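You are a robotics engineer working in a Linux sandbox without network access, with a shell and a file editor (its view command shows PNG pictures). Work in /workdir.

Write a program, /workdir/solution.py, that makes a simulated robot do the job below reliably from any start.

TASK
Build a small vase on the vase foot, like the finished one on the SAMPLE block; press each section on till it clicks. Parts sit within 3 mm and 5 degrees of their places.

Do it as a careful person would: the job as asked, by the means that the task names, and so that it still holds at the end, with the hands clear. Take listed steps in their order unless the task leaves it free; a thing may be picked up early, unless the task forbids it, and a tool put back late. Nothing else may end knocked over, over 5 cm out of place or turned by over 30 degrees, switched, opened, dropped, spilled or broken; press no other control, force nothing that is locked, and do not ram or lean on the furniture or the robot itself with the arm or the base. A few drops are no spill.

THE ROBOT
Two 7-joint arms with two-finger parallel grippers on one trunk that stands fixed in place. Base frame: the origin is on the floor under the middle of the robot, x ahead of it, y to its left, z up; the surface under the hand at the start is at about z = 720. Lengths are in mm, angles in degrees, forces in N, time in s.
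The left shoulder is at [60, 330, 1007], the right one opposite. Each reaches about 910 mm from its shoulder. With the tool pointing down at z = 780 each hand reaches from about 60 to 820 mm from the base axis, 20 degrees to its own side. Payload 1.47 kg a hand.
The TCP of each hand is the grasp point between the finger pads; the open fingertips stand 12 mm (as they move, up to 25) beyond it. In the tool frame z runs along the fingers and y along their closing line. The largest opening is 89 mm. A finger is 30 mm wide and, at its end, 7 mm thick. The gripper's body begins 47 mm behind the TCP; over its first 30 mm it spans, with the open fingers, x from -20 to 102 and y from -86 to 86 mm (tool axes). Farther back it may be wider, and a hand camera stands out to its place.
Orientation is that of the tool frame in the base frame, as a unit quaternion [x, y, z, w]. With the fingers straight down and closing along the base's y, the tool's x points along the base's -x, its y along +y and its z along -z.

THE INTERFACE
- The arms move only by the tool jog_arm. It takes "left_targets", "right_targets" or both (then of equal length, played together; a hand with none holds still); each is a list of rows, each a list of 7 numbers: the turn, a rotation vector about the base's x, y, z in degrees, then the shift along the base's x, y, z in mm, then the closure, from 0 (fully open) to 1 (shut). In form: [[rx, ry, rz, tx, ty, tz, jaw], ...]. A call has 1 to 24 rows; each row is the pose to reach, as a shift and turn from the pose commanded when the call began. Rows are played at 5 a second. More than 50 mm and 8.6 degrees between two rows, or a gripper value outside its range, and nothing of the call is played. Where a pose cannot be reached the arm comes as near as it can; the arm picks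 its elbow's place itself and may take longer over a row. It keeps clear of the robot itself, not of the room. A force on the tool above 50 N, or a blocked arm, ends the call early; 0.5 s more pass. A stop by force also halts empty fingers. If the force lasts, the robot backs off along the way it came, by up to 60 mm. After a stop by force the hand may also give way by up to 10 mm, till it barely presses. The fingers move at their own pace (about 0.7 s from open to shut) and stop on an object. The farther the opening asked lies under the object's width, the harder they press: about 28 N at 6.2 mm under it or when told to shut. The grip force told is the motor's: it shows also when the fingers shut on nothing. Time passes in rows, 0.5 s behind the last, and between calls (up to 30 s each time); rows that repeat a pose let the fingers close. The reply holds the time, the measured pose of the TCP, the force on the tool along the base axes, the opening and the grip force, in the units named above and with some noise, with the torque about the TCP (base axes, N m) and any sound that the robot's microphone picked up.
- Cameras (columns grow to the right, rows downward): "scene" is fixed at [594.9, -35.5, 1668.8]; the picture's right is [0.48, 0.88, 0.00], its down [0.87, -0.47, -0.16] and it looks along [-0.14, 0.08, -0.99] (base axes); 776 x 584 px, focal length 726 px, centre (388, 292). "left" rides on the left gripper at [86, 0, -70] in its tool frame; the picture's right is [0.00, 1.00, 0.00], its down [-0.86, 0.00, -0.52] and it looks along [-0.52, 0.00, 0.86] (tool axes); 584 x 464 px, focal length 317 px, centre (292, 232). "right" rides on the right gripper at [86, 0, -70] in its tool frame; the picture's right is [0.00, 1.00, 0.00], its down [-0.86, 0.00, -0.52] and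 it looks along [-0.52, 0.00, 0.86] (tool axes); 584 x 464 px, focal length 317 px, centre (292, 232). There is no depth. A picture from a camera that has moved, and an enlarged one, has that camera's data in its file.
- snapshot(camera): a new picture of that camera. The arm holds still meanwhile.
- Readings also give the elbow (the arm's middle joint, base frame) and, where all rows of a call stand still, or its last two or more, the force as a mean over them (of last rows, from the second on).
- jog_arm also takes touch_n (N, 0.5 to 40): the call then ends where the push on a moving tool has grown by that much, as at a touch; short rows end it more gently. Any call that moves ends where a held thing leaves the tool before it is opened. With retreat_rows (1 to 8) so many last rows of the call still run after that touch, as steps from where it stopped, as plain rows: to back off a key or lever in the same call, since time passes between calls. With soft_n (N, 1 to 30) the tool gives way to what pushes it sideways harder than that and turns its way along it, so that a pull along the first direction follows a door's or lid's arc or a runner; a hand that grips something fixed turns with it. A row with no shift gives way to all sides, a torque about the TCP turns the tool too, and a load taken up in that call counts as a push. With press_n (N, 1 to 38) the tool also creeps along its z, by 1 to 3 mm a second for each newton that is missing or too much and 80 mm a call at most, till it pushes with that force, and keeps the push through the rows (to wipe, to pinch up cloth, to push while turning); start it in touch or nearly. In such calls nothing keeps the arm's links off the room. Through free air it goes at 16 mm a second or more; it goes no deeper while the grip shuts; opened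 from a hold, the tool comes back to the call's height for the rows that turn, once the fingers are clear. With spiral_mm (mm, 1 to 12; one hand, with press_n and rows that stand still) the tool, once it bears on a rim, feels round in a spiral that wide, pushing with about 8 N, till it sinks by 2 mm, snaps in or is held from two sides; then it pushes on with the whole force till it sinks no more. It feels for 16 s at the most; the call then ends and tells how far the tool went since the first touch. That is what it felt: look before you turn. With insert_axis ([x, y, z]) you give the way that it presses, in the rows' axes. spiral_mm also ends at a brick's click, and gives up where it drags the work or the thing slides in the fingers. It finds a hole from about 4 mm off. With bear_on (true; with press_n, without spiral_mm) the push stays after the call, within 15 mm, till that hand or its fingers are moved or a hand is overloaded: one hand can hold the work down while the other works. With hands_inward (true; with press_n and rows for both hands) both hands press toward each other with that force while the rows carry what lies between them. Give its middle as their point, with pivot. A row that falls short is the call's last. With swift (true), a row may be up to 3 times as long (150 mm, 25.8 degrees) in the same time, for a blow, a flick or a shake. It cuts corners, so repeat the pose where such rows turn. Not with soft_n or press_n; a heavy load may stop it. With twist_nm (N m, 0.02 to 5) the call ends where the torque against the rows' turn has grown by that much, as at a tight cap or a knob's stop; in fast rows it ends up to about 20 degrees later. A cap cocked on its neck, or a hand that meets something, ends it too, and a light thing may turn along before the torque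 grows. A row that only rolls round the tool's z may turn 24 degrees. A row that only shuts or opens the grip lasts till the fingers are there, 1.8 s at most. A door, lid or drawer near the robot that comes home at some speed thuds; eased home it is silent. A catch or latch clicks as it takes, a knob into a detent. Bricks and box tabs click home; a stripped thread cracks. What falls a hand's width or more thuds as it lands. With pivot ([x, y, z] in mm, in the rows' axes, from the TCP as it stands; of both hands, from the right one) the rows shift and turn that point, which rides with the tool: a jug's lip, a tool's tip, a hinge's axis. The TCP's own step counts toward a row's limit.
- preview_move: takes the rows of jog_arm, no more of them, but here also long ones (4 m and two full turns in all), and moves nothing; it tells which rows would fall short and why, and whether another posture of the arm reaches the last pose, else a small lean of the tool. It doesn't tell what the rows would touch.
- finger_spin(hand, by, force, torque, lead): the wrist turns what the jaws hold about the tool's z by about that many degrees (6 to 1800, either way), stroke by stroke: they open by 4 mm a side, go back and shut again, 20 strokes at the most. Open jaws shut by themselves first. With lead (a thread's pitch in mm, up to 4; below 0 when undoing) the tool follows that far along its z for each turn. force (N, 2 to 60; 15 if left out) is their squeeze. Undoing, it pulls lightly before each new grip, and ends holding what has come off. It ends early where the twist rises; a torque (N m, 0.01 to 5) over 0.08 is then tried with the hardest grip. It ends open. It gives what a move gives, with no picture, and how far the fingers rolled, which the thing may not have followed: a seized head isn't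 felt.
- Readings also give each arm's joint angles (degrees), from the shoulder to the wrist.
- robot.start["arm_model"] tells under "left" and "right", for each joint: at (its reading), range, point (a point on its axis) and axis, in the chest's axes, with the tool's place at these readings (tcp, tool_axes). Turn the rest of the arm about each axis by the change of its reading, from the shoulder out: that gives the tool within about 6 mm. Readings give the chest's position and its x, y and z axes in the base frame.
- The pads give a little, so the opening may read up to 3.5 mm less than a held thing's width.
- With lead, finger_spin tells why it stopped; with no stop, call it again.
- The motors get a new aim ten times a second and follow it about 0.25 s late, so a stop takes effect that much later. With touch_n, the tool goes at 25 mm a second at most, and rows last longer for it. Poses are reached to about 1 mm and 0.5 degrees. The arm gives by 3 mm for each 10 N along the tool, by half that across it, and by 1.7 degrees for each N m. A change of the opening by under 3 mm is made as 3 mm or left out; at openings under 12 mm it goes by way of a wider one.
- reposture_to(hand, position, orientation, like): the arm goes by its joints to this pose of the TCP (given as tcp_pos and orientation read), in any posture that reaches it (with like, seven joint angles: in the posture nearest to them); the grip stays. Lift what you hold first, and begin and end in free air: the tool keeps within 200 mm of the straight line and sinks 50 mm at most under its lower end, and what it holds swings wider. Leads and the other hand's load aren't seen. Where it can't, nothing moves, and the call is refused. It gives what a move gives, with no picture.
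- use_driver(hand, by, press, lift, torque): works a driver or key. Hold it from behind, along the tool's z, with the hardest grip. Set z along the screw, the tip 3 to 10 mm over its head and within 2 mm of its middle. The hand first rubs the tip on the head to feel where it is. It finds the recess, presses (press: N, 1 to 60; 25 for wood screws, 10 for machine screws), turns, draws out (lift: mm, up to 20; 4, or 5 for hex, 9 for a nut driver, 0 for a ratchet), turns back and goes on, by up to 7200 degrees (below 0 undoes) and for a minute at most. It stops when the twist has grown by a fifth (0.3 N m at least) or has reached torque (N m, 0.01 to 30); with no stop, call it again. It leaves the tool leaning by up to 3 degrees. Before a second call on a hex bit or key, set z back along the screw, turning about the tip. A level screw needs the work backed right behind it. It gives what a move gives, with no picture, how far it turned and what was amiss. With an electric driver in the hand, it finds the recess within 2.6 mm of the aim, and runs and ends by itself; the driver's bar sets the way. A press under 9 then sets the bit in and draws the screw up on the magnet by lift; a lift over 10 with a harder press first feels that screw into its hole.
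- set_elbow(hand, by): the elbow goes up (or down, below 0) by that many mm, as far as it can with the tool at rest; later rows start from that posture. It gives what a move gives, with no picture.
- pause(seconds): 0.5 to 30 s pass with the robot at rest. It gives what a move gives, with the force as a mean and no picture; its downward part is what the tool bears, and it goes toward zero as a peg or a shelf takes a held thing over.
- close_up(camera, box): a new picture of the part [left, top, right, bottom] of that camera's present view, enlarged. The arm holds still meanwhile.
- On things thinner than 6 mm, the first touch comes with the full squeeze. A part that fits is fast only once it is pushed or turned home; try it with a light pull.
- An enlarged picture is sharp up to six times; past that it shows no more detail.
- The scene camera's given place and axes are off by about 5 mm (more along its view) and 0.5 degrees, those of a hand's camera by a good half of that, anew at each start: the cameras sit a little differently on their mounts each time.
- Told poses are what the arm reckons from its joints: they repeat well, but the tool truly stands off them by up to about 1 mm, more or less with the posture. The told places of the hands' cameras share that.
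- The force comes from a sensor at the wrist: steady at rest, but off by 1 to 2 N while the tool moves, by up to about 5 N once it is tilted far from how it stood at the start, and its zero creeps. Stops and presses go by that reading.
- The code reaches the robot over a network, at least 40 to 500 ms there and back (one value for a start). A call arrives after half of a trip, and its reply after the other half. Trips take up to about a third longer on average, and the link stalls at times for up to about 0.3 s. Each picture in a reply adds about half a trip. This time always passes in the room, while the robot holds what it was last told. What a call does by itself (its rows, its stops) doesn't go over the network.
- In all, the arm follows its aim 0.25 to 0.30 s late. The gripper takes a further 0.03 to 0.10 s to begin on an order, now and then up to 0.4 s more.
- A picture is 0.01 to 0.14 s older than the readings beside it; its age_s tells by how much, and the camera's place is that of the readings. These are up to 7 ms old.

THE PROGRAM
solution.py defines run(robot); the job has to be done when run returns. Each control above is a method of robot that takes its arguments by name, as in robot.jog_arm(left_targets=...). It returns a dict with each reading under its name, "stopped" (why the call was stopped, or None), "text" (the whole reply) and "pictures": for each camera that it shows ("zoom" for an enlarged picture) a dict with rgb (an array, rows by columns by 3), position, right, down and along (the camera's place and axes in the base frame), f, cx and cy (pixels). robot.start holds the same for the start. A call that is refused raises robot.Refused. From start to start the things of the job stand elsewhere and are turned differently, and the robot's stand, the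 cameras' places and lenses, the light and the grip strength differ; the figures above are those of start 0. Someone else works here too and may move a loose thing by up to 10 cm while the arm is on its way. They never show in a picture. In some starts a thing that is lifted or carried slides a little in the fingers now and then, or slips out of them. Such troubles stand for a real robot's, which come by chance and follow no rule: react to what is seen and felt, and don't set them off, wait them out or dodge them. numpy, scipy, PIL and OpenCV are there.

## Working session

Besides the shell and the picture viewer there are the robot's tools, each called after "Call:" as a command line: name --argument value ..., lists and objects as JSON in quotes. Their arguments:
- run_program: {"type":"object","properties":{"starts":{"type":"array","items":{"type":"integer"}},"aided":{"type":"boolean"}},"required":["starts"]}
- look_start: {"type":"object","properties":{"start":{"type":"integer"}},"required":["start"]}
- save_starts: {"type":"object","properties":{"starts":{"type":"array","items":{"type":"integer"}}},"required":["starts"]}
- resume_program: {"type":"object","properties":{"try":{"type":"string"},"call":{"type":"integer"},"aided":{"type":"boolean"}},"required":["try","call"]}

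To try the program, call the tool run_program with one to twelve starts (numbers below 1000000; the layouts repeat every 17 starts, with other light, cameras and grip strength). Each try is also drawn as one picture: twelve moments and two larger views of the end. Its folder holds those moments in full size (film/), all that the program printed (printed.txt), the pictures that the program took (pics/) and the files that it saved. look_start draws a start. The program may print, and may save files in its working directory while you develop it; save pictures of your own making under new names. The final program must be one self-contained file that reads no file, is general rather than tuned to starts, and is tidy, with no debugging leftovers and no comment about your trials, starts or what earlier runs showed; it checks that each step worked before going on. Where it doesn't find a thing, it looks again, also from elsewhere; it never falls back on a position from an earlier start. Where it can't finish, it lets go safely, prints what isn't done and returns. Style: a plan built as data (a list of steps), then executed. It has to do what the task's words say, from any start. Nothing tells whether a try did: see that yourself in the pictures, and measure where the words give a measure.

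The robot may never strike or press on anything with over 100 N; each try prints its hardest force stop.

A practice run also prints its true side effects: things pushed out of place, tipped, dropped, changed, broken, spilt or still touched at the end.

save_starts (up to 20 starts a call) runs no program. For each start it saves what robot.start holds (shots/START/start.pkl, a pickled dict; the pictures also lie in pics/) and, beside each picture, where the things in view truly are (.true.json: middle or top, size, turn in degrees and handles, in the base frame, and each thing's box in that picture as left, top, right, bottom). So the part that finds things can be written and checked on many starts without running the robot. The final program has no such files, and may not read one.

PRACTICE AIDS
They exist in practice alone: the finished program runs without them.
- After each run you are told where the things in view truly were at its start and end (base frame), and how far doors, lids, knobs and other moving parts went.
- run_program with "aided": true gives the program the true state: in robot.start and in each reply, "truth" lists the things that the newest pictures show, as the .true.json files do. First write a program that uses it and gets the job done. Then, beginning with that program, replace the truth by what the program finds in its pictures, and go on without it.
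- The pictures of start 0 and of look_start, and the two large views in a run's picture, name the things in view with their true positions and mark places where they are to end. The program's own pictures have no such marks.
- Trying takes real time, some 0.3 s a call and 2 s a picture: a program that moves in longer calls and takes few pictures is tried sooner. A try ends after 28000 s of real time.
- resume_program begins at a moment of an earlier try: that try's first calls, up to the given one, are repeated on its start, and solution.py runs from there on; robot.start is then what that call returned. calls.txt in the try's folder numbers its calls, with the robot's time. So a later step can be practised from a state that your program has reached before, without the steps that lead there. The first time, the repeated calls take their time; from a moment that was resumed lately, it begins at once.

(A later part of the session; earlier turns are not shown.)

```bash
cd /workdir && ls && ls src dev runs && cat src/10_head.py src/20_shapes.py
```

```text
dev
pics
runs
shots
solution.py
src
start0
v
dev:
base.py
cal0.pkl
cal0_0.pkl
cal0_1.pkl
e1.py
e2.py
e3.py
e4.py
e5.py
e6.py
geo.py
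geo2.py
geo3.py
geo4.py
kin.py
m.py
show3.py

runs:
002_start0
003_start0
004_start0
005_start0
006_start0
007_start0

src:
10_head.py
20_shapes.py
40_motion.py
50_arm.py
"""Builds the small brass vase on its foot, section by section.

Lengths are in mm, angles in degrees, forces in N.  A hand pose is the array
(x, y, z, yaw, tilt): the camera side of the hand faces the azimuth `yaw`, the
fingers lean that way by `tilt`, and their closing line stays level.
"""
from dataclasses import dataclass, field

import cv2
import numpy as np
from scipy import ndimage
from scipy.optimize import least_squares, linear_sum_assignment
from scipy.sparse.csgraph import dijkstra
from scipy.spatial import Delaunay
from scipy.spatial.transform import Rotation

TABLE_Z = 720.0
UP = np.array([0.0, 0.0, 1.0])


class Trouble(Exception):
    """A step did not work out; the message says what was seen or felt."""


def unit(v):
    return v / np.maximum(np.linalg.norm(v, axis=-1, keepdims=True), 1e-9)


def wrap(angle):
    return (angle + 180.0) % 360.0 - 180.0


def heading(yaw):
    """Level unit vector(s) at an azimuth."""
    a = np.radians(yaw)
    return np.stack([np.cos(a), np.sin(a), np.zeros_like(a)], -1)


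def azimuth(v):
    return np.degrees(np.arctan2(v[..., 1], v[..., 0]))


def angle_between(a, b):
    return np.degrees(np.arccos(np.clip(np.sum(a * b, -1), -1.0, 1.0)))


def across(axis):
    """Two unit vectors square to an axis and to each other."""
    first = unit(np.cross(axis, UP if abs(axis[2]) < 0.9 else [0.0, 1.0, 0.0]))
    return first, np.cross(axis, first)


# ---------------------------------------------------------------------------
# The parts, as solids of revolution
# ---------------------------------------------------------------------------

SPIGOT_LENGTH = 8.0
FLUTED, SMOOTH, FAINT, PLAIN, SHARP = -1.0, 0.0, 0.4, 1.0, 2.0


class Shape:
    """A turned part.

    `outer` runs up its outside and `inner` down its inside, as rows of (radius, height, look), where
    the look tells how clearly that circle shows in a picture.
    """

    def __init__(self, name, outer, inner):
        self.name = name
        rows = np.array(outer + inner, float)
        self.outline, self.looks = rows[:, :2], rows[:, 2]
        self.outer = self.outline[:len(outer)]
        self.radius, self.height = self.outer.max(0)
        self.seat = self.height - SPIGOT_LENGTH
        sides = np.roll(self.outline, -1, 0) - self.outline
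        self.normals = unit(np.stack([sides[:, 1], -sides[:, 0]], 1))
        solid = np.zeros((int(self.height * 10) + 21, int(self.radius * 10) + 21), np.uint8)
        cv2.fillPoly(solid, [np.round(self.outline * 10 + [0, 10]).astype(np.int32)], 1)
        self.solid = cv2.erode(solid, np.ones((5, 5), np.uint8)).astype(bool)

    def hides(self, points, eye):
        """Which points the part hides from the eye; all are in the part's frame."""
        steps = np.arange(0.6, 2 * self.radius + self.height, 0.7, dtype=np.float32)
        rays = points[:, None].astype(np.float32) + unit(eye - points)[:, None].astype(np.float32) * steps[:, None]
        rows = np.clip(rays[..., 2] * 10 + 10.5, 0, self.solid.shape[0] - 1).astype(int)
        columns = np.clip(np.hypot(rays[..., 0], rays[..., 1]) * 10 + 0.5, 0, self.solid.shape[1] - 1).astype(int)
        return self.solid[rows, columns].any(1)

    def edges(self, eye, spacing):
        """The creases and contours seen from the eye, in the part's frame: (points, tangents, weights)."""
        reach, bearing = np.hypot(eye[0], eye[1]), np.arctan2(eye[1], eye[0])
        rows = []
        for k, (r, z) in enumerate(self.outline):
            if r > 0 and self.looks[k] != FLUTED:
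                turn = np.linspace(0, 2 * np.pi, int(2 * np.pi * r / spacing) + 1)[:-1]
                below, above = (n[0] * (reach * np.cos(turn - bearing) - r) + n[1] * (eye[2] - z) > 0
                                for n in (self.normals[k - 1], self.normals[k]))
                weight = np.where(below != above, max(self.looks[k], PLAIN), self.looks[k] * below)
                rows.append(np.broadcast_arrays(turn, r, z, 0.0, 1.0, 0.0, weight, k))
        for k, (low, high) in enumerate(zip(self.outer, self.outer[1:])):
            n = self.normals[k]
            excess = low[0] * n[0] - n[1] * (eye[2] - low[1])
            if abs(excess) < abs(n[0] * reach) and self.looks[k + 1] != FLUTED:
                count = max(round(np.linalg.norm(high - low) / spacing), 1)
                share = (np.arange(count) + 0.5) / count
                r, z = (low + (high - low) * share[:, None]).T
                for turn in bearing + np.arccos(excess / (n[0] * reach)) * np.array([-1, 1]):
                    rows.append(np.broadcast_arrays(turn, r, z, -n[1], 0.0, n[0], PLAIN, k + share))
        turn, r, z, outward, around, upward, weights, origin = np.concatenate(rows, 1)
        c, s = np.cos(turn), np.sin(turn)
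        points = np.stack([r * c, r * s, z], 1)
        tangents = np.stack([outward * c - around * s, outward * s + around * c, upward], 1)
        seen = weights > 0
        seen[seen] = ~self.hides(points[seen], eye)
        self.origin = origin[seen]
        return points[seen], tangents[seen], weights[seen]


def section(name, body, spigot, inside):
    """A part whose body ends in a flat seat and a chamfered spigot of that radius."""
    seat = body[-1][1]
    top = seat + SPIGOT_LENGTH
    return Shape(name, body + [(spigot, seat, FAINT), (spigot, top - 0.8, FAINT), (spigot - 0.8, top, PLAIN)],
                 [(inside[0][0], top, SHARP)] + inside)


FOOT = section("vase foot",
               [(29.0, 0, PLAIN), (29.0, 4.3, FAINT), (26.7, 8, FAINT), (24.8, 10.5, SMOOTH), (18.7, 26, PLAIN)],
               16.0, [(13.8, 26, FAINT), (0, 26, SMOOTH), (0, 0, SMOOTH)])
CUP = section("lower belly cup",
              [(18.7, 0, PLAIN), (18.7, 6, SMOOTH), (22.2, 11, SMOOTH), (27.9, 23.4, PLAIN)],
              25.1, [(23.0, 15.3, PLAIN), (16.4, 8.7, PLAIN), (16.4, 0, PLAIN)])
BELLY = section("belly ring",
                [(27.9, 0, PLAIN), (29.4, 8, SMOOTH), (29.9, 16, SMOOTH), (29.1, 23.8, PLAIN)],
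                24.1, [(22.0, 12.2, FAINT), (25.5, 8.7, FAINT), (25.5, 0, PLAIN)])
SHOULDER = section("shoulder ring",
                   [(29.1, 0, PLAIN), (25.7, 11, SMOOTH), (20.7, 23.8, PLAIN)],
                   15.1, [(13.0, 20, FAINT), (24.4, 8.7, FAINT), (24.4, 0, PLAIN)])
CONE = section("neck cone",
               [(20.6, 0, PLAIN), (15.8, 16, SMOOTH), (12.0, 33, PLAIN)],
               7.6, [(5.5, 18.6, FAINT), (15.4, 8.7, FAINT), (15.4, 0, PLAIN)])
COLLAR = section("neck collar",
                 [(12, 0, PLAIN), (10.2, 13, SMOOTH), (11.3, 14.2, SMOOTH), (11.8, 15.4, SMOOTH),
                  (11.3, 16.6, SMOOTH), (9.8, 17.4, PLAIN)],
                 7.25, [(5.15, 11.4, SMOOTH), (7.9, 8.7, FAINT), (7.9, 0, PLAIN)])
BEAD = section("neck bead",
               [(9.9, 0, PLAIN), (10.2, 1.5, SMOOTH), (11.9, 4.5, SMOOTH), (12.7, 9, SMOOTH), (12.1, 13.2, SMOOTH),
                (10.3, 16.5, SMOOTH), (9.4, 18, PLAIN)],
               6.85, [(4.76, 11.5, SMOOTH), (7.55, 8.7, FAINT), (7.55, 0, PLAIN)])
THROAT = section("throat tube",
                 [(9.4, 0, PLAIN), (10.6, 0.9, SMOOTH), (11, 2, SMOOTH), (10.6, 3.1, SMOOTH), (9.6, 4, FAINT),
                  (9.7, 13, SMOOTH), (10.9, 23, PLAIN)],
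                 8.4, [(6.3, 9.5, SMOOTH), (7.15, 8.7, SMOOTH), (7.15, 0, PLAIN)])
MOUTH = Shape("fluted mouth",
              [(10.9, 0, PLAIN), (12.3, 8, SMOOTH), (14.8, 16, SMOOTH), (19, 22, FLUTED), (25, 27, FLUTED)],
              [(19, 23, FLUTED), (14.2, 16.5, FLUTED), (12.4, 12.4, SHARP), (8.7, 8.7, SHARP), (8.7, 0, PLAIN)])
SECTIONS = [FOOT, CUP, BELLY, SHOULDER, CONE, COLLAR, BEAD, THROAT, MOUTH]
```

```bash
cd /workdir && cat src/40_motion.py src/50_arm.py && cat dev/e6.py
```

```text
# ---------------------------------------------------------------------------
# Reach, clearance and routes
# ---------------------------------------------------------------------------

SIDES = {"left": 1.0, "right": -1.0}
MAX_OPENING = 88.9
PAD_HALF_WIDTH = 16.0
UPPER_ARM, FOREARM, FOREARM_CRANK = 297.7, 351.2, np.radians(12.75)
WRIST_OFFSET, TOOL_LENGTH = 76.0, 246.8


def shoulder_of(side):
    return np.array([60.0, 330.0 * SIDES[side], 1007.0])


def parking_pose(side):
    return np.array([120.0, 640.0 * SIDES[side], 1100.0, 79.0 * SIDES[side], 0.0])


def tool_axes(poses):
    """The tool's x, y and z as the columns of one matrix per pose."""
    out = heading(poses[..., 3])
    tilt = np.radians(poses[..., 4])[..., None]
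    x = out * np.cos(tilt) + UP * np.sin(tilt)
    z = out * np.sin(tilt) - UP * np.cos(tilt)
    return np.stack([x, np.cross(z, x), z], -1)


def shifted(poses, by):
    out = np.array(poses, float)
    out[..., :3] += by
    return out


def finger_tip(opening):
    """How far the fingertips stand beyond the TCP; the linkage swings them out as they close."""
    return np.sqrt(55.0 ** 2 - (opening / 2 - 9.0) ** 2) - 29.74


def posture(side, poses):
    """The elbow-up posture at each pose: (strain, points along the links).

    The strain is 0 for an easy pose and passes 1 where a joint nears a limit or the wrist would flip.
    """
    shoulder, axes = shoulder_of(side), tool_axes(poses)
    x, z = axes[..., 0], axes[..., 2]
    back = poses[:, :3] - TOOL_LENGTH * z
    outward = heading(azimuth(poses[:, :3] - shoulder))
    offset = unit(np.cross(z, np.cross(UP, outward)))
    for _ in range(6):
        wrist = back - WRIST_OFFSET * offset
        span = np.linalg.norm(wrist - shoulder, axis=1, keepdims=True)
        line = (wrist - shoulder) / span
        normal = unit(np.cross(UP, line))
        along = np.clip((UPPER_ARM ** 2 - FOREARM ** 2 + span ** 2) / (2 * span), -UPPER_ARM, UPPER_ARM)
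        elbow = shoulder + line * along + np.cross(line, normal) * np.sqrt(UPPER_ARM ** 2 - along ** 2)
        bone = unit(wrist - elbow)
        forearm = bone * np.cos(FOREARM_CRANK) + np.cross(normal, bone) * np.sin(FOREARM_CRANK)
        offset = unit(forearm - z * np.sum(forearm * z, 1, keepdims=True))
    bend = angle_between(forearm, z)
    twist = angle_between(unit(np.cross(forearm, z)), normal)
    turn = poses[:, 3] - azimuth(outward)
    roll = np.degrees(np.arctan2(np.sum(np.cross(x, offset) * z, 1), np.sum(x * offset, 1)))
    roll = turn + wrap(roll - turn)
    beside = np.linalg.norm((wrist - shoulder)[:, :2], axis=1)
    strain = np.max([(span[:, 0] - 590) / 50, (260 - beside) / 90, (35 - bend) / 23, (bend - 120) / 30,
                     (twist - 55) / 40, (np.abs(roll) - 90) / 60, np.zeros(len(poses))], 0)
    steps = np.linspace(0, 1, 8)[None, :, None]
    links = np.concatenate([back[:, None] + (wrist - back)[:, None] * steps[:, 3::3],
                            wrist[:, None] + (elbow - wrist)[:, None] * steps], 1)
    return strain, links


def hand_spheres(opening):
    """Rows of (x, y, z, radius) in the tool frame that enclose the hand, with room to spare."""
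    tip, half = finger_tip(opening), opening / 2
    knuckle = np.interp(opening, [0, 27, 58, 89], [52, 65, 77, 86])
    knuckle_z = np.interp(opening, [0, 27, 58, 89], [-39, -44, -53, -66])
    rows = []
    for s in (-1, 1):
        rows += [(x, s * (half + 3.5), tip - z, 4.5) for x in (-12.5, -6, 0, 6, 12.5) for z in (4, 12, 22, 33)]
        rows += [(x, s * (half + 9), tip - z, 6) for x in (-5, 5) for z in (14, 24, 34)]
        rows += [(0, s * (half + 10), tip - 44, 17), (0, s * (knuckle - 8), knuckle_z, 17),
                 (0, s * (half + knuckle) / 2, (tip - 44 + knuckle_z) / 2, 17)]
    rows += [(x, y, -60, 20) for x in (-8, 18) for y in (-38, -13, 13, 38)]
    rows += [(x, y, z, 32) for x in (-7, 11) for y in (-26, 0, 26) for z in (-90, -125)]
    rows += [(-43, y, z, 22) for y in (-7, 7) for z in (-92, -108)]
    rows += [(93, 0, -81, 26), (70, 0, -98, 14), (52, 0, -110, 14)]
    rows += [(0, 0, z, 56) for z in (-165, -205, -250)]
    return np.array(rows, float)


def clearance(side, poses, spheres, columns):
    """Per pose: (strain, least gap to the columns, least gap to the table).

    Columns are rows of (x, y, radius, top); they stand on the table.
    """
    strain, links = posture(side, poses)
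    centres = poses[:, None, :3] + np.einsum("nij,kj->nki", tool_axes(poses), spheres[:, :3])
    centres = np.concatenate([centres, links], 1)
    radii = np.concatenate([spheres[:, 3], np.full(links.shape[1], 75.0)])
    under = centres[..., 2] - radii
    gap = np.full(len(poses), 60.0)
    for x, y, radius, top in columns:
        aside = np.hypot(centres[..., 0] - x, centres[..., 1] - y) - radius
        above = centres[..., 2] - top
        apart = np.where((aside > 0) & (above > 0), np.hypot(aside, above), np.maximum(aside, above))
        gap = np.minimum(gap, (apart - radii).min(1))
    return strain, gap, under.min(1) - TABLE_Z


def between(start, goal, step, turn):
    """Poses from after `start` to `goal`, no more than `step` and `turn` apart."""
    change = goal - start
    count = max(np.linalg.norm(change[:3]) / step, np.linalg.norm(change[3:]) / turn, 1)
    return start + change * np.linspace(0, 1, int(np.ceil(count)) + 1)[1:, None]


def find_route(side, start, goal, spheres, columns, keep_low):
    """The cheapest chain of straight moves from start to goal that is in reach and clear, or None."""
    shoulder = shoulder_of(side)
    ends = np.array([start, goal])
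    end_strain, end_gap, _ = clearance(side, ends, spheres, columns)
    most_strain = max(1.0, end_strain.max() + 0.05)

    def clear(poses):
        strain, gap, height = clearance(side, poses, spheres, columns)
        from_ends = np.linalg.norm((poses[:, None] - ends)[..., :4], axis=2)
        needed = np.minimum(15.0, (end_gap - 0.5 + 0.12 * from_ends).min(1))
        return (strain <= most_strain) & (gap >= needed) & (height > 10)

    heights = np.arange(min(start[2], goal[2]), 1090.0, 45.0)
    nodes = [[*end[:2], z, *end[3:]] for end in ends for z in heights if z > end[2] + 5]
    rng = np.random.default_rng(0)
    for k in range(500):
        pose = start + (goal - start) * rng.uniform(0, 1, 5) if k % 2 else start + (goal - start) * rng.uniform()
        pose[:2] += rng.normal(0, 30 + k / 4, 2)
        pose[2] = heights[min(int(rng.exponential(2.0)), len(heights) - 1)]
        if k % 3 == 0:
            pose[3] = azimuth(pose[:3] - shoulder) + rng.normal(0, 40)
        if not keep_low and k % 4 == 0:
            pose[4] = rng.uniform(0, 35)
        nodes.append(pose)
    nodes = np.array(nodes)
    nodes = np.concatenate([ends, nodes[clear(nodes)][:220]])
    cost = np.linalg.norm(nodes[:, None] - nodes, axis=2)
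    if keep_low:
        cost *= 1 + (nodes[:, None, 2] + nodes[:, 2] - 2 * heights[0]) / 200
    cost += 25
    checked = set()
    for _ in range(1500):
        distance, previous = dijkstra(cost, indices=0, return_predecessors=True)
        if not np.isfinite(distance[1]):
            break
        chain = [1]
        while chain[-1] != 0:
            chain.append(previous[chain[-1]])
        legs = [leg for leg in zip(chain[1:], chain) if leg not in checked]
        if not legs:
            return nodes[chain[-2::-1]]
        for a, b in legs:
            checked.add((a, b))
            if not clear(between(nodes[a], nodes[b], 12, 5)).all():
                cost[a, b] = cost[b, a] = np.inf
    return None


# ---------------------------------------------------------------------------
# One arm with its hand and camera
# ---------------------------------------------------------------------------

class Arm:
    def __init__(self, robot, side):
        self.robot, self.side = robot, side
        self.reply = robot.start
        self.asked_opening = MAX_OPENING
        self.sounds = []
        self.parked = False

    def reading(self, name):
        return np.array(self.reply[f"{self.side}_{name}"], float)

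    @property
    def position(self):
        return self.reading("tcp_pos")

    @property
    def axes(self):
        return Rotation.from_quat(self.reading("orientation")).as_matrix()

    @property
    def opening(self):
        return float(self.reading("gripper_width"))

    @property
    def pose(self):
        axes = self.axes
        outward = azimuth(self.position - shoulder_of(self.side))
        yaw = outward + wrap(azimuth(axes[:, 1]) + 90 - outward)
        return np.array([*self.position, yaw, np.degrees(np.arctan2(axes[2, 0], -axes[2, 2]))])

    def take(self, reply):
        self.reply = reply
        if reply.get("heard"):
            self.sounds.append(str(reply["heard"]))

    def jog(self, rows, **options):
        """Plays rows of (turn, shift); tells whether they ran to their end."""
        jaw = float(np.clip(1 - self.asked_opening / MAX_OPENING, 0, 1))
        targets = [[*map(float, row), jaw] for row in rows]
        self.take(self.robot.jog_arm(**{f"{self.side}_targets": targets}, **options))
        self.parked = False
        return not self.reply["stopped"] and "out of reach" not in self.reply["text"]

    def rows_to(self, poses):
        turns = Rotation.from_matrix(tool_axes(poses) @ self.axes.T).as_rotvec(degrees=True)
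        return np.hstack([turns, poses[:, :3] - self.position])

    def move(self, waypoints, step=40.0, **options):
        """Goes through the waypoints in straight lines; tells whether it got there."""
        corners = [self.pose, *np.reshape(waypoints, (-1, 5))]
        poses = [between(a, b, step, 7.0) for a, b in zip(corners, corners[1:])]
        poses = np.concatenate(poses + [corners[-1][None]])
        return all(self.jog(self.rows_to(poses[k:k + 24]), **options) for k in range(0, len(poses), 24))

    def nudge(self, shift, step=20.0, **options):
        """Shifts the hand's aim without turning it, which also works while it bears on something."""
        count = int(np.ceil(max(np.linalg.norm(shift) / step, 1)))
        rows = [[0, 0, 0, *(np.array(shift) * min(k / count, 1))] for k in range(1, count + 3)]
        return self.jog(rows, **options)

    def set_opening(self, opening):
        self.asked_opening = min(opening, MAX_OPENING)
        self.jog([[0] * 6] * 3)

    def reposture(self, pose):
        """Goes by the joints to a pose high above the table, elbow up and wrist unwound."""
        outward = azimuth(pose[:3] - shoulder_of(self.side)) * -SIDES[self.side]
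        self.take(self.robot.reposture_to(
            hand=self.side, position=pose[:3].tolist(), like=[float(outward), -20, 0, 118, 0, 85, 0],
            orientation=Rotation.from_matrix(tool_axes(pose)).as_quat().tolist()))


import pickle
def proj(pic,P):
    d=np.asarray(P,float)-pic['position']; z=d@pic['along']
    return np.stack([pic['cx']+pic['f']*(d@pic['right'])/z,pic['cy']+pic['f']*(d@pic['down'])/z],-1)
def zoom(robot,arm,P,size):
    R=arm.axes
    pic=dict(position=arm.position+R@[86,0,-70],right=R@[0,1,0],down=R@[-.8557,0,-.5175],along=R@[-.5175,0,.8557],f=robot.start['pictures'][arm.side]['f'],cx=292,cy=232)
    u,v=proj(pic,P); d=(np.asarray(P,float)-pic['position'])@pic['along']
    h=size*pic['f']/d/2; H,W=464,584; w=h*W/H
    box=[int(max(0,u-w)),int(max(0,v-h)),int(min(W,u+w)),int(min(H,v+h))]
    return robot.close_up(camera=arm.side,box=box)['pictures']['zoom']
def run(robot):
    T={t['name']:t for t in robot.start['truth']}
    arms={s:Arm(robot,s) for s in SIDES}
    for a in arms.values():
        a.nudge([0,0,1100-a.position[2]],40); a.reposture(parking_pose(a.side))
    names=['vase foot','lower belly cup','belly ring','shoulder ring','neck cone','neck collar','neck bead','throat tube','fluted mouth']
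    cols=np.array([[*T[n]['centre'][:2],T[n]['size'][0]/2+2,T[n]['foot_top_z'][1]] for n in names+['small sample vase']])
    out=[]
    sc=robot.snapshot(camera='scene')['pictures']['scene']
    a=arms['right']
    sph=hand_spheres(88.9)
    def view(n,yaw,tilt,off,dist):
        c=np.array(T[n]['centre']); c[2]=T[n]['foot_top_z'][1]
        yaw=yaw+azimuth(c-shoulder_of(a.side))
        cam=c+dist*(UP*np.cos(np.radians(off))+heading(yaw)*np.sin(np.radians(off)))
        q=np.array([0,0,0,yaw,tilt]); q[:3]=cam-tool_axes(q)@[86,0,-70]
        st,gap,h=clearance(a.side,q[None],sph,cols)
        if st[0]>1 or gap[0]<8: print('skip',n,yaw,tilt,st,gap); return
        r=find_route(a.side,a.pose,q,sph,cols,False)
        if r is None: print('no route',n); return
        ok=a.move(r)
        print(n,q.round(),len(r),ok,st.round(2),a.reading('joint angles'))
        out.append((n,zoom(robot,a,c-[0,0,10],T[n]['size'][0]+25),a.position,a.axes))
    for yaw in (-130,-65,0,65,130):
        view('shoulder ring',yaw,0,35,150); view('shoulder ring',yaw,0,-2,190)
    for n in names:
        for yaw in (0,60,-40):
            k=len(out)
            view(n,yaw,25 if n!='lower belly cup' else 0,0,160); view(n,yaw,0 if n not in('neck cone','neck bead','belly ring') else 22,35 if n not in('neck cone','neck bead','belly ring') else 22,150)
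            if len(out)==k+2: break
    # pad corner shape
    a.move(find_route(a.side,a.pose,np.array([560,-270,800.,10,0]),sph,cols,False))
    a.set_opening(30)
    for tilt in (0,15,30,45):
        low=finger_tip(30)*np.cos(np.radians(tilt))+16*np.sin(np.radians(tilt))
        a.move([540,-330,720+low+20,0,tilt]); a.move([540,-330,720+low+4,0,tilt]); a.nudge([0,0,-9],0.5,touch_n=2)
        print('tilt',tilt,a.pose[4],'sharp corner at',a.position[2]-low,a.reading('wrist_force'),a.reply['stopped'])
        a.nudge([0,0,20])
    pickle.dump((out,T),open('e6.pkl','wb'))
```

```bash
cd /workdir && cat dev/geo.py dev/geo2.py dev/geo3.py dev/geo4.py 2>/dev/null | head -330; cat shots/0/pics/000_scene.true.json | head -80
```

```text
import sys,pickle
exec(open('src/10_head.py').read()); exec(open('src/20_shapes.py').read())
from PIL import Image
np.set_printoptions(precision=2,suppress=True,linewidth=150)
S={s.name:s for s in SECTIONS}
d,T=pickle.load(open('runs/007_start0/e6.pkl','rb'))
views=[(n,p,0) for n,p,_,_ in d]
d2=pickle.load(open('runs/003_start0/e2.pkl','rb'))
side=[(n,p,1) for n,p in d2.items() if n!='throat tube']
def cam(p,cal):
    R=np.stack([p['right'],p['down'],p['along']],1)
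    return p['position']+R@cal[:3], R@Rotation.from_rotvec(np.radians(cal[3:])).as_matrix()
def proj(p,cal,P):
    o,R=cam(p,cal); q=(P-o)@R
    return np.stack([p['cx']-.5+p['f']*q[...,0]/q[...,2],p['cy']-.5+p['f']*q[...,1]/q[...,2]],-1)
def tensor(p,sig):
    im=cv2.GaussianBlur(p['rgb'].astype(np.float32),(0,0),sig)
    gx=cv2.Sobel(im,-1,1,0)/8; gy=cv2.Sobel(im,-1,0,1)/8
    return np.stack([(gx*gx).sum(2),(gx*gy).sum(2),(gy*gy).sum(2)],2)
def resp(J,uv,n):
    j=np.stack([ndimage.map_coordinates(J[...,c],[uv[...,1],uv[...,0]],order=1) for c in range(3)],-1)
    a=j[...,0]*n[...,0]**2+2*j[...,1]*n[...,0]*n[...,1]+j[...,2]*n[...,1]**2
    return np.sqrt(np.maximum(a,0))
def circle(r,z,n=120):
    t=np.linspace(0,2*np.pi,n,endpoint=False); return np.stack([r*np.cos(t),r*np.sin(t),np.full(n,z)],1)
def normals(uv):
    t=unit(np.roll(uv,-1,0)-np.roll(uv,1,0)); return np.stack([t[:,1],-t[:,0]],1)
def snap(J,uv,n,k):
    s=np.arange(-k,k+.01,.25); e=resp(J,uv[:,None]+n[:,None]*s[:,None],n[:,None])
    i=e.argmax(1); return uv+n*s[i][:,None],e.max(1)
if __name__=='__main__':
    obs=[]; pos={n:np.array([*T[n]['centre'][:2],720.]) for n in S}
    for n,p,_ in views:
        if n in('throat tube','fluted mouth'): continue
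        s=S[n]; r,z=s.outline[len(s.outer)]
        uv=proj(p,np.zeros(6),circle(r,z)+pos[n]); nn=normals(uv); J=tensor(p,2.5)
        g=np.arange(-70,71,2.); sh=np.stack(np.meshgrid(g,g),-1).reshape(-1,2)
        e=resp(J,uv[None]+sh[:,None],nn[None]); sc=(e/(e+4)).mean(1); b=sh[sc.argmax()]
        m,w=snap(tensor(p,1.2),uv+b,nn,4); obs.append((n,p,m,nn,w)); print(n,b,sc.max().round(2),np.median(w).round(1))
    names=sorted({o[0] for o in obs})
    def res(x,split=False):
        out=[]
        for n,p,m,nn,w in obs:
            k=6+4*names.index(n); o,R=cam(p,x[:6])
            ray=np.stack([(m[:,0]+.5-p['cx'])/p['f'],(m[:,1]+.5-p['cy'])/p['f'],np.ones(len(m))],1)@R.T
            P=o+ray*((x[k+2]-o[2])/ray[:,2])[:,None]
            out.append(np.hypot(*(P[:,:2]-x[k:k+2]).T)-x[k+3])
        if split: return out
        return np.concatenate(out+[(x[8::4]-x0[8::4])*.1])
    x0=np.concatenate([np.zeros(6)]+[[*pos[n][:2],720+S[n].height,S[n].outline[len(S[n].outer)][0]] for n in names])
    r=least_squares(res,x0,loss='soft_l1',f_scale=.1); x=r.x; print('cal',x[:6])
    for i,n in enumerate(names): print(n,x[6+4*i:10+4*i],x[6+4*i:10+4*i]-x0[6+4*i:10+4*i])
    t=np.linspace(0,2*np.pi,120,endpoint=False); A=np.stack([np.cos(t),np.sin(t),t*0+1],1)
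    for o,e in zip(obs,res(x,True)): c=np.linalg.lstsq(A,e,rcond=None)[0]; print(o[0],c,np.median(abs(e-A@c)).round(3))
    pickle.dump((x[:6],{n:x[6+4*i:10+4*i] for i,n in enumerate(names)}),open('dev/cal0.pkl','wb'))
exec(open('dev/geo.py').read().split("if __name__")[0])
M=np.array([[0,-.8557,-.5175],[1,0,0],[0,-.5175,.8557]])
def retcp(p,t):
    Rc=np.stack([p['right'],p['down'],p['along']],1); q=dict(p); q['position']=t+Rc@M.T@[86,0,-70]; return q
cal0,pp=pickle.load(open('dev/cal0.pkl','rb'))
RB={'belly ring':21.9,'lower belly cup':23.0,'neck bead':4.76,'neck collar':5.13,'neck cone':5.48,'shoulder ring':12.98,'vase foot':13.75}
obs=[]
for n,p,t,_ in d:
    if n not in RB: continue
    C=circle(RB[n],0)+[*pp[n][:2],720+S[n].height]
    uv=proj(p,cal0,C); nn=normals(uv); J=tensor(p,1.2)
    g=np.arange(-12,12.1,.5); sh=np.stack(np.meshgrid(g,g),-1).reshape(-1,2)
    e=resp(J,uv[None]+sh[:,None],nn[None]); sc=(e/(e+20)).mean(1); b=sh[sc.argmax()]
    m,w=snap(J,uv+b,nn,2); obs.append((n,p,t,m,nn,w))
names=sorted(RB)
for mode in (0,1):
    def res(x,split=False):
        out=[]
        for n,p,t,m,nn,w in obs:
            k=6+4*names.index(n); o,R=cam(retcp(p,t) if mode else p,x[:6])
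            ray=np.stack([(m[:,0]+.5-p['cx'])/p['f'],(m[:,1]+.5-p['cy'])/p['f'],np.ones(len(m))],1)@R.T
            P=o+ray*((x[k+2]-o[2])/ray[:,2])[:,None]
            out.append(np.hypot(*(P[:,:2]-x[k:k+2]).T)-x[k+3])
        if split: return out
        return np.concatenate(out+[(x[8::4]-x0[8::4])*.1])
    x0=np.concatenate([np.zeros(6)]+[[*T[n]['centre'][:2],720+S[n].height,RB[n]] for n in names])
    r=least_squares(res,x0,loss='soft_l1',f_scale=.2); x=r.x; print('cal',x[:6],r.cost)
    for i,n in enumerate(names): print(n,x[6+4*i:10+4*i],x[6+4*i:10+4*i]-x0[6+4*i:10+4*i])
    t=np.linspace(0,2*np.pi,120,endpoint=False); A=np.stack([np.cos(t),np.sin(t),t*0+1],1)
    print([(o[0][:6],*np.linalg.lstsq(A,e,rcond=None)[0].round(2).tolist()) for o,e in zip(obs,res(x,True))])
    pickle.dump((x[:6],{n:x[6+4*i:10+4*i] for i,n in enumerate(names)}),open(f'dev/cal0_{mode}.pkl','wb'))
exec(open('dev/geo.py').read().split("if __name__")[0])
cal,pp=pickle.load(open('dev/cal0_0.pkl','rb'))
def overlay(n,p,cal,base,Rm=np.eye(3),sc=1.0,fit=False):
    s=S[n]; o,R=cam(p,cal)
    P,Tn,org=s.edges((o-base)@Rm,0.8)
    uv=proj(p,cal,P@Rm.T+base); t=unit(proj(p,cal,(P+.01*Tn)@Rm.T+base)-uv); nn=np.stack([t[:,1],-t[:,0]],1)
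    if fit:
        J=tensor(p,1.2); g=np.arange(-40,40.1,1); sh=np.stack(np.meshgrid(g,g),-1).reshape(-1,2)
        e=resp(J,uv[None]+sh[:,None],nn[None]); b=sh[(e/(e+10)).mean(1).argmax()]; uv=uv+b
    im=cv2.resize(p['rgb'],None,fx=sc,fy=sc,interpolation=cv2.INTER_CUBIC)
    for u in uv: cv2.circle(im,tuple(np.round(((u+.5)*sc-.5)*16).astype(int)),14,(255,0,0),-1,cv2.LINE_AA,4)
    c=((uv.min(0)+uv.max(0))/2*sc).astype(int); im=cv2.copyMakeBorder(im,400,400,400,400,0)
    return im[c[1]+400-240:c[1]+400+240,c[0]+400-320:c[0]+400+320]
def sheet(ims,f,k=3):
    while len(ims)%k: ims.append(ims[0]*0)
    Image.fromarray(np.vstack([np.hstack(ims[i:i+k]) for i in range(0,len(ims),k)])).save(f)
if __name__=='__main__':
    base={n:np.array([*(pp[n][:2] if n in pp else np.array(T[n]['centre'][:2])+[1,0]),720]) for n in S}
    sheet([overlay(n,p,np.zeros(6),base[n],sc=1.5 if S[n].radius>20 else 2.4,fit=True)[::-1,::-1] for n,p,_ in side],'v/a.png')
    sheet([overlay(views[i][0],views[i][1],cal,base[views[i][0]],sc=1.35 if S[views[i][0]].radius>22 else 1.7,fit=i>28) for i in (10,11,13,14,16,17,20,21,25,29,30,18)],'v/b.png')
exec(open('dev/geo.py').read().split("if __name__")[0])
cal,pp=pickle.load(open('dev/cal0_0.pkl','rb'))
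only=sys.argv[1:]
def frame(az,el):
    ax=heading(az)*np.cos(np.radians(el))+UP*np.sin(np.radians(el)); a,b=across(ax); return np.stack([a,b,ax],1)
ims=[]
for n,s in S.items():
    if only and not any(o in n for o in only): continue
    V=[(p,cal,0) for m,p,_ in views if m==n]+[(p,np.zeros(6),1) for m,p,_ in side if m==n]
    base=np.array([*(pp[n][:2] if n in pp else np.array(T[n]['centre'][:2])+[1,0]),720])
    ang=np.array([0,90.])
    if n=='throat tube':
        best=None
        for az in (13,193):
            b=np.array([533,6,731.])-15.5*heading(az); p=V[1][0]; Rm=frame(az,0); P,Tn,w=s.edges((cam(p,cal)[0]-b)@Rm,1)
            uv=proj(p,cal,P@Rm.T+b); t=unit(proj(p,cal,(P+.01*Tn)@Rm.T+b)-uv); nn=np.stack([t[:,1],-t[:,0]],1)
            g=np.arange(-30,30.1,1); sh=np.stack(np.meshgrid(g,g),-1).reshape(-1,2); e=resp(tensor(p,2),uv[None]+sh[:,None],nn[None]); sc=(e/(e+5)).mean(1)
            print(az,sc.max(),sh[sc.argmax()])
            if best is None or sc.max()>best[0]: best=sc.max(),b,az
        _,base,az=best; ang=np.array([az,0.])
    nv=len(s.outline); O0=s.outline.copy(); looks=s.looks; no=len(s.outer)
    offs=np.zeros((len(V),3)); O=O0.copy()
    for it in range(7):
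        s=Shape(n,[(*v,l) for v,l in zip(O[:no],looks[:no])],[(*v,l) for v,l in zip(O[no:],looks[no:])])
        obs=[]; Rm=frame(*ang)
        for i,(p,c,sd) in enumerate(V):
            b=base+offs[i]
            P,Tn,w=s.edges((cam(p,c)[0]-b)@Rm,.6); org=s.origin
            uv=proj(p,c,P@Rm.T+b); t=unit(proj(p,c,(P+.01*Tn)@Rm.T+b)-uv); nn=np.stack([t[:,1],-t[:,0]],1)
            scale=p['f']/np.linalg.norm(p['position']-b); J=tensor(p,1.0)
            if it==0:
                g=np.arange(-40,40.1,1) if sd or n in('throat tube','fluted mouth') else np.arange(-3,3.1); sh=np.stack(np.meshgrid(g,g),-1).reshape(-1,2)
                e=resp(J,uv[None]+sh[:,None],nn[None]); uv=uv+sh[(e/(e+10)*w).mean(1).argmax()]
            k=scale*(.5 if it<4 else .3); ss=np.arange(-k,k+.01,.25); e=resp(J,uv[:,None]+nn[:,None]*ss[:,None],nn[:,None]); j=e.argmax(1)
            ok=(j>0)&(j<len(ss)-1)&(uv>5).all(1)&(uv<[578,458]).all(1); em=e.max(1)
            obs.append((org[ok],np.arctan2(P[ok,1],P[ok,0]),(uv+nn*ss[j][:,None])[ok],nn[ok],(w*em/(em+8))[ok]**.5/scale))
        tie=[]
        if n!='fluted mouth': tie=[(no-4,no-3,1),(no-1,no,1),(no-3,no-2,0),(no,no+1,0)]
        def res(x):
            Ox=x[:2*nv].reshape(-1,2); b=x[2*nv:2*nv+3]; a=x[2*nv+3:2*nv+5]; of=x[2*nv+5:].reshape(-1,3); Rm=frame(*a); out=[]
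            for (p,c,sd),(org,tu,m,nn,w),o in zip(V,obs,of):
                r=np.interp(org,np.arange(nv),Ox[:,0]); z=np.interp(org,np.arange(nv),Ox[:,1])
                P=np.stack([r*np.cos(tu),r*np.sin(tu),z],1)@Rm.T+b+o
                e=((proj(p,c,P)-m)*nn).sum(1)*w; out.append(e/np.sqrt(np.sqrt(1+(e/.1)**2)))
                out.append(o*(.1 if sd else 3))
            out+=[(Ox-O0).ravel()*.4,[Ox[0,1]*50,Ox[-1,1]*50,(b[2]-720)*(3 if n!='throat tube' else 0)],(a-[0,90])*(100 if n!='throat tube' else 0),[(Ox[i,c]-Ox[j,c])*30 for i,j,c in tie]]
            return np.concatenate(out)
        x=least_squares(res,np.concatenate([O.ravel(),base,ang,offs.ravel()]),max_nfev=8).x
        O=x[:2*nv].reshape(-1,2); base=x[2*nv:2*nv+3]; ang=x[2*nv+3:2*nv+5]; offs=x[2*nv+5:].reshape(-1,3)
    print(n,base,ang,'side off',offs[-1]); print('  ',[(round(float(r),2),round(float(z),2)) for r,z in O])
{"time_s": 0.0, "things": [{"name": "vase foot", "centre": [553.0, -65.0, 737.0], "size": [55.0, 55.0, 34.0], "yaw": -129.0, "tilt": 0, "foot_top_z": [720.0, 754.0], "box": [327, 366, 372, 410]}, {"name": "lower belly cup", "centre": [339.0, -127.0, 736.0], "size": [55.0, 55.0, 31.0], "yaw": 4.0, "tilt": 0, "foot_top_z": [720.0, 751.0], "box": [208, 245, 251, 287]}, {"name": "belly ring", "centre": [644.0, 28.0, 736.0], "size": [59.0, 59.0, 32.0], "yaw": -171.0, "tilt": 0, "foot_top_z": [720.0, 752.0], "box": [423, 392, 470, 438]}, {"name": "shoulder ring", "centre": [443.0, -190.0, 736.0], "size": [58.0, 58.0, 32.0], "yaw": -16.0, "tilt": 0, "foot_top_z": [720.0, 752.0], "box": [205, 338, 248, 382]}, {"name": "neck cone", "centre": [759.0, 55.0, 740.0], "size": [41.0, 41.0, 41.0], "yaw": 25.0, "tilt": 0, "foot_top_z": [720.0, 761.0], "box": [492, 467, 524, 500]}, {"name": "neck collar",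 "centre": [546.0, -196.0, 733.0], "size": [24.0, 24.0, 26.0], "yaw": -120.0, "tilt": 0, "foot_top_z": [720.0, 746.0], "box": [246, 423, 267, 442]}, {"name": "neck bead", "centre": [567.0, 176.0, 733.0], "size": [25.0, 25.0, 26.0], "yaw": -70.0, "tilt": 0, "foot_top_z": [720.0, 746.0], "box": [505, 299, 525, 318]}, {"name": "throat tube", "centre": [532.0, 6.0, 730.0], "size": [22.0, 22.0, 31.0], "yaw": 103.0, "tilt": 87, "foot_top_z": [716.0, 744.0], "box": [376, 335, 403, 360]}, {"name": "fluted mouth", "centre": [531.0, 85.0, 734.0], "size": [50.0, 50.0, 27.0], "yaw": 49.0, "tilt": 0, "foot_top_z": [720.0, 747.0], "box": [422, 296, 462, 336]}, {"name": "small sample vase", "centre": [679.0, -85.0, 857.0], "size": [59.0, 59.0, 218.0], "yaw": -135.0, "tilt": 0, "foot_top_z": [748.0, 966.0], "box": [352, 460, 408, 536]}, {"name": "hammer", "centre": [658.0, -276.0, 736.0], "size": [310.0, 106.0, 31.0], "yaw": -127.0, "tilt": 0, "foot_top_z": [720.0, 751.0], "handles": [[700.0, -220.0, 733.0]], "box": [116, 483, 364, 575]}, {"name": "sample block", "centre": [679.0, -85.0, 734.0], "size": [90.0, 70.0, 28.0], "yaw": -135.0, "tilt": 0, "foot_top_z": [720.0, 748.0], "box": [340, 445, 424, 522]}, {"name": "marker pen", "centre": [757.0, -360.0, 729.0], "size": [135.0, 20.0, 18.0], "yaw": -120.0, "tilt": 0, "foot_top_z": [720.0, 738.0]}]}
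```

```bash
cd /workdir && python3 -c "
from PIL import Image
import numpy as np
ims=[Image.open(f'shots/{i}/pics/000_scene.png').convert('RGB') for i in (0,3,6,9)]
W,H=ims[0].size
S=Image.new('RGB',(W*2,H*2))
for k,i in enumerate(ims): S.paste(i,((k%2)*W,(k//2)*H))
S.save('v/a.png')
"; ls runs/007_start0/pics | head -50; ls runs/002_start0/pics | head -40; ls runs/003_start0/pics; cat shots/0/pics/000_scene.json
```

```text
000_left.json
000_left.png
000_right.json
000_right.png
000_scene.json
000_scene.png
007_scene.json
007_scene.png
009_zoom.json
009_zoom.png
012_zoom.json
012_zoom.png
014_zoom.json
014_zoom.png
016_zoom.json
016_zoom.png
019_zoom.json
019_zoom.png
021_zoom.json
021_zoom.png
023_zoom.json
023_zoom.png
026_zoom.json
026_zoom.png
028_zoom.json
028_zoom.png
030_zoom.json
030_zoom.png
033_zoom.json
033_zoom.png
035_zoom.json
035_zoom.png
038_zoom.json
038_zoom.png
040_zoom.json
040_zoom.png
042_zoom.json
042_zoom.png
045_zoom.json
045_zoom.png
047_zoom.json
047_zoom.png
049_zoom.json
049_zoom.png
052_zoom.json
052_zoom.png
054_zoom.json
054_zoom.png
057_zoom.json
057_zoom.png
000_left.json
000_left.png
000_right.json
000_right.png
000_scene.json
000_scene.png
001_zoom.json
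001_zoom.png
002_zoom.json
002_zoom.png
004_right.json
004_right.png
005_zoom.json
005_zoom.png
006_zoom.json
006_zoom.png
007_zoom.json
007_zoom.png
008_zoom.json
008_zoom.png
000_left.json
000_left.png
000_right.json
000_right.png
000_scene.json
000_scene.png
006_left.json
006_left.png
007_zoom.json
007_zoom.png
012_left.json
012_left.png
013_zoom.json
013_zoom.png
018_left.json
018_left.png
019_zoom.json
019_zoom.png
023_left.json
023_left.png
024_zoom.json
024_zoom.png
029_left.json
029_left.png
030_zoom.json
030_zoom.png
035_left.json
035_left.png
036_zoom.json
036_zoom.png
041_left.json
041_left.png
042_zoom.json
042_zoom.png
047_left.json
047_left.png
048_zoom.json
048_zoom.png
052_left.json
052_left.png
053_zoom.json
053_zoom.png
{"position": [594.9, -35.5, 1668.8], "right": [0.4766, 0.8791, 0.0], "down": [0.8681, -0.4706, -0.1577], "along": [-0.1386, 0.0751, -0.9875], "f": 725.5, "cx": 388.0, "cy": 292.0, "age_s": 0.05}
```

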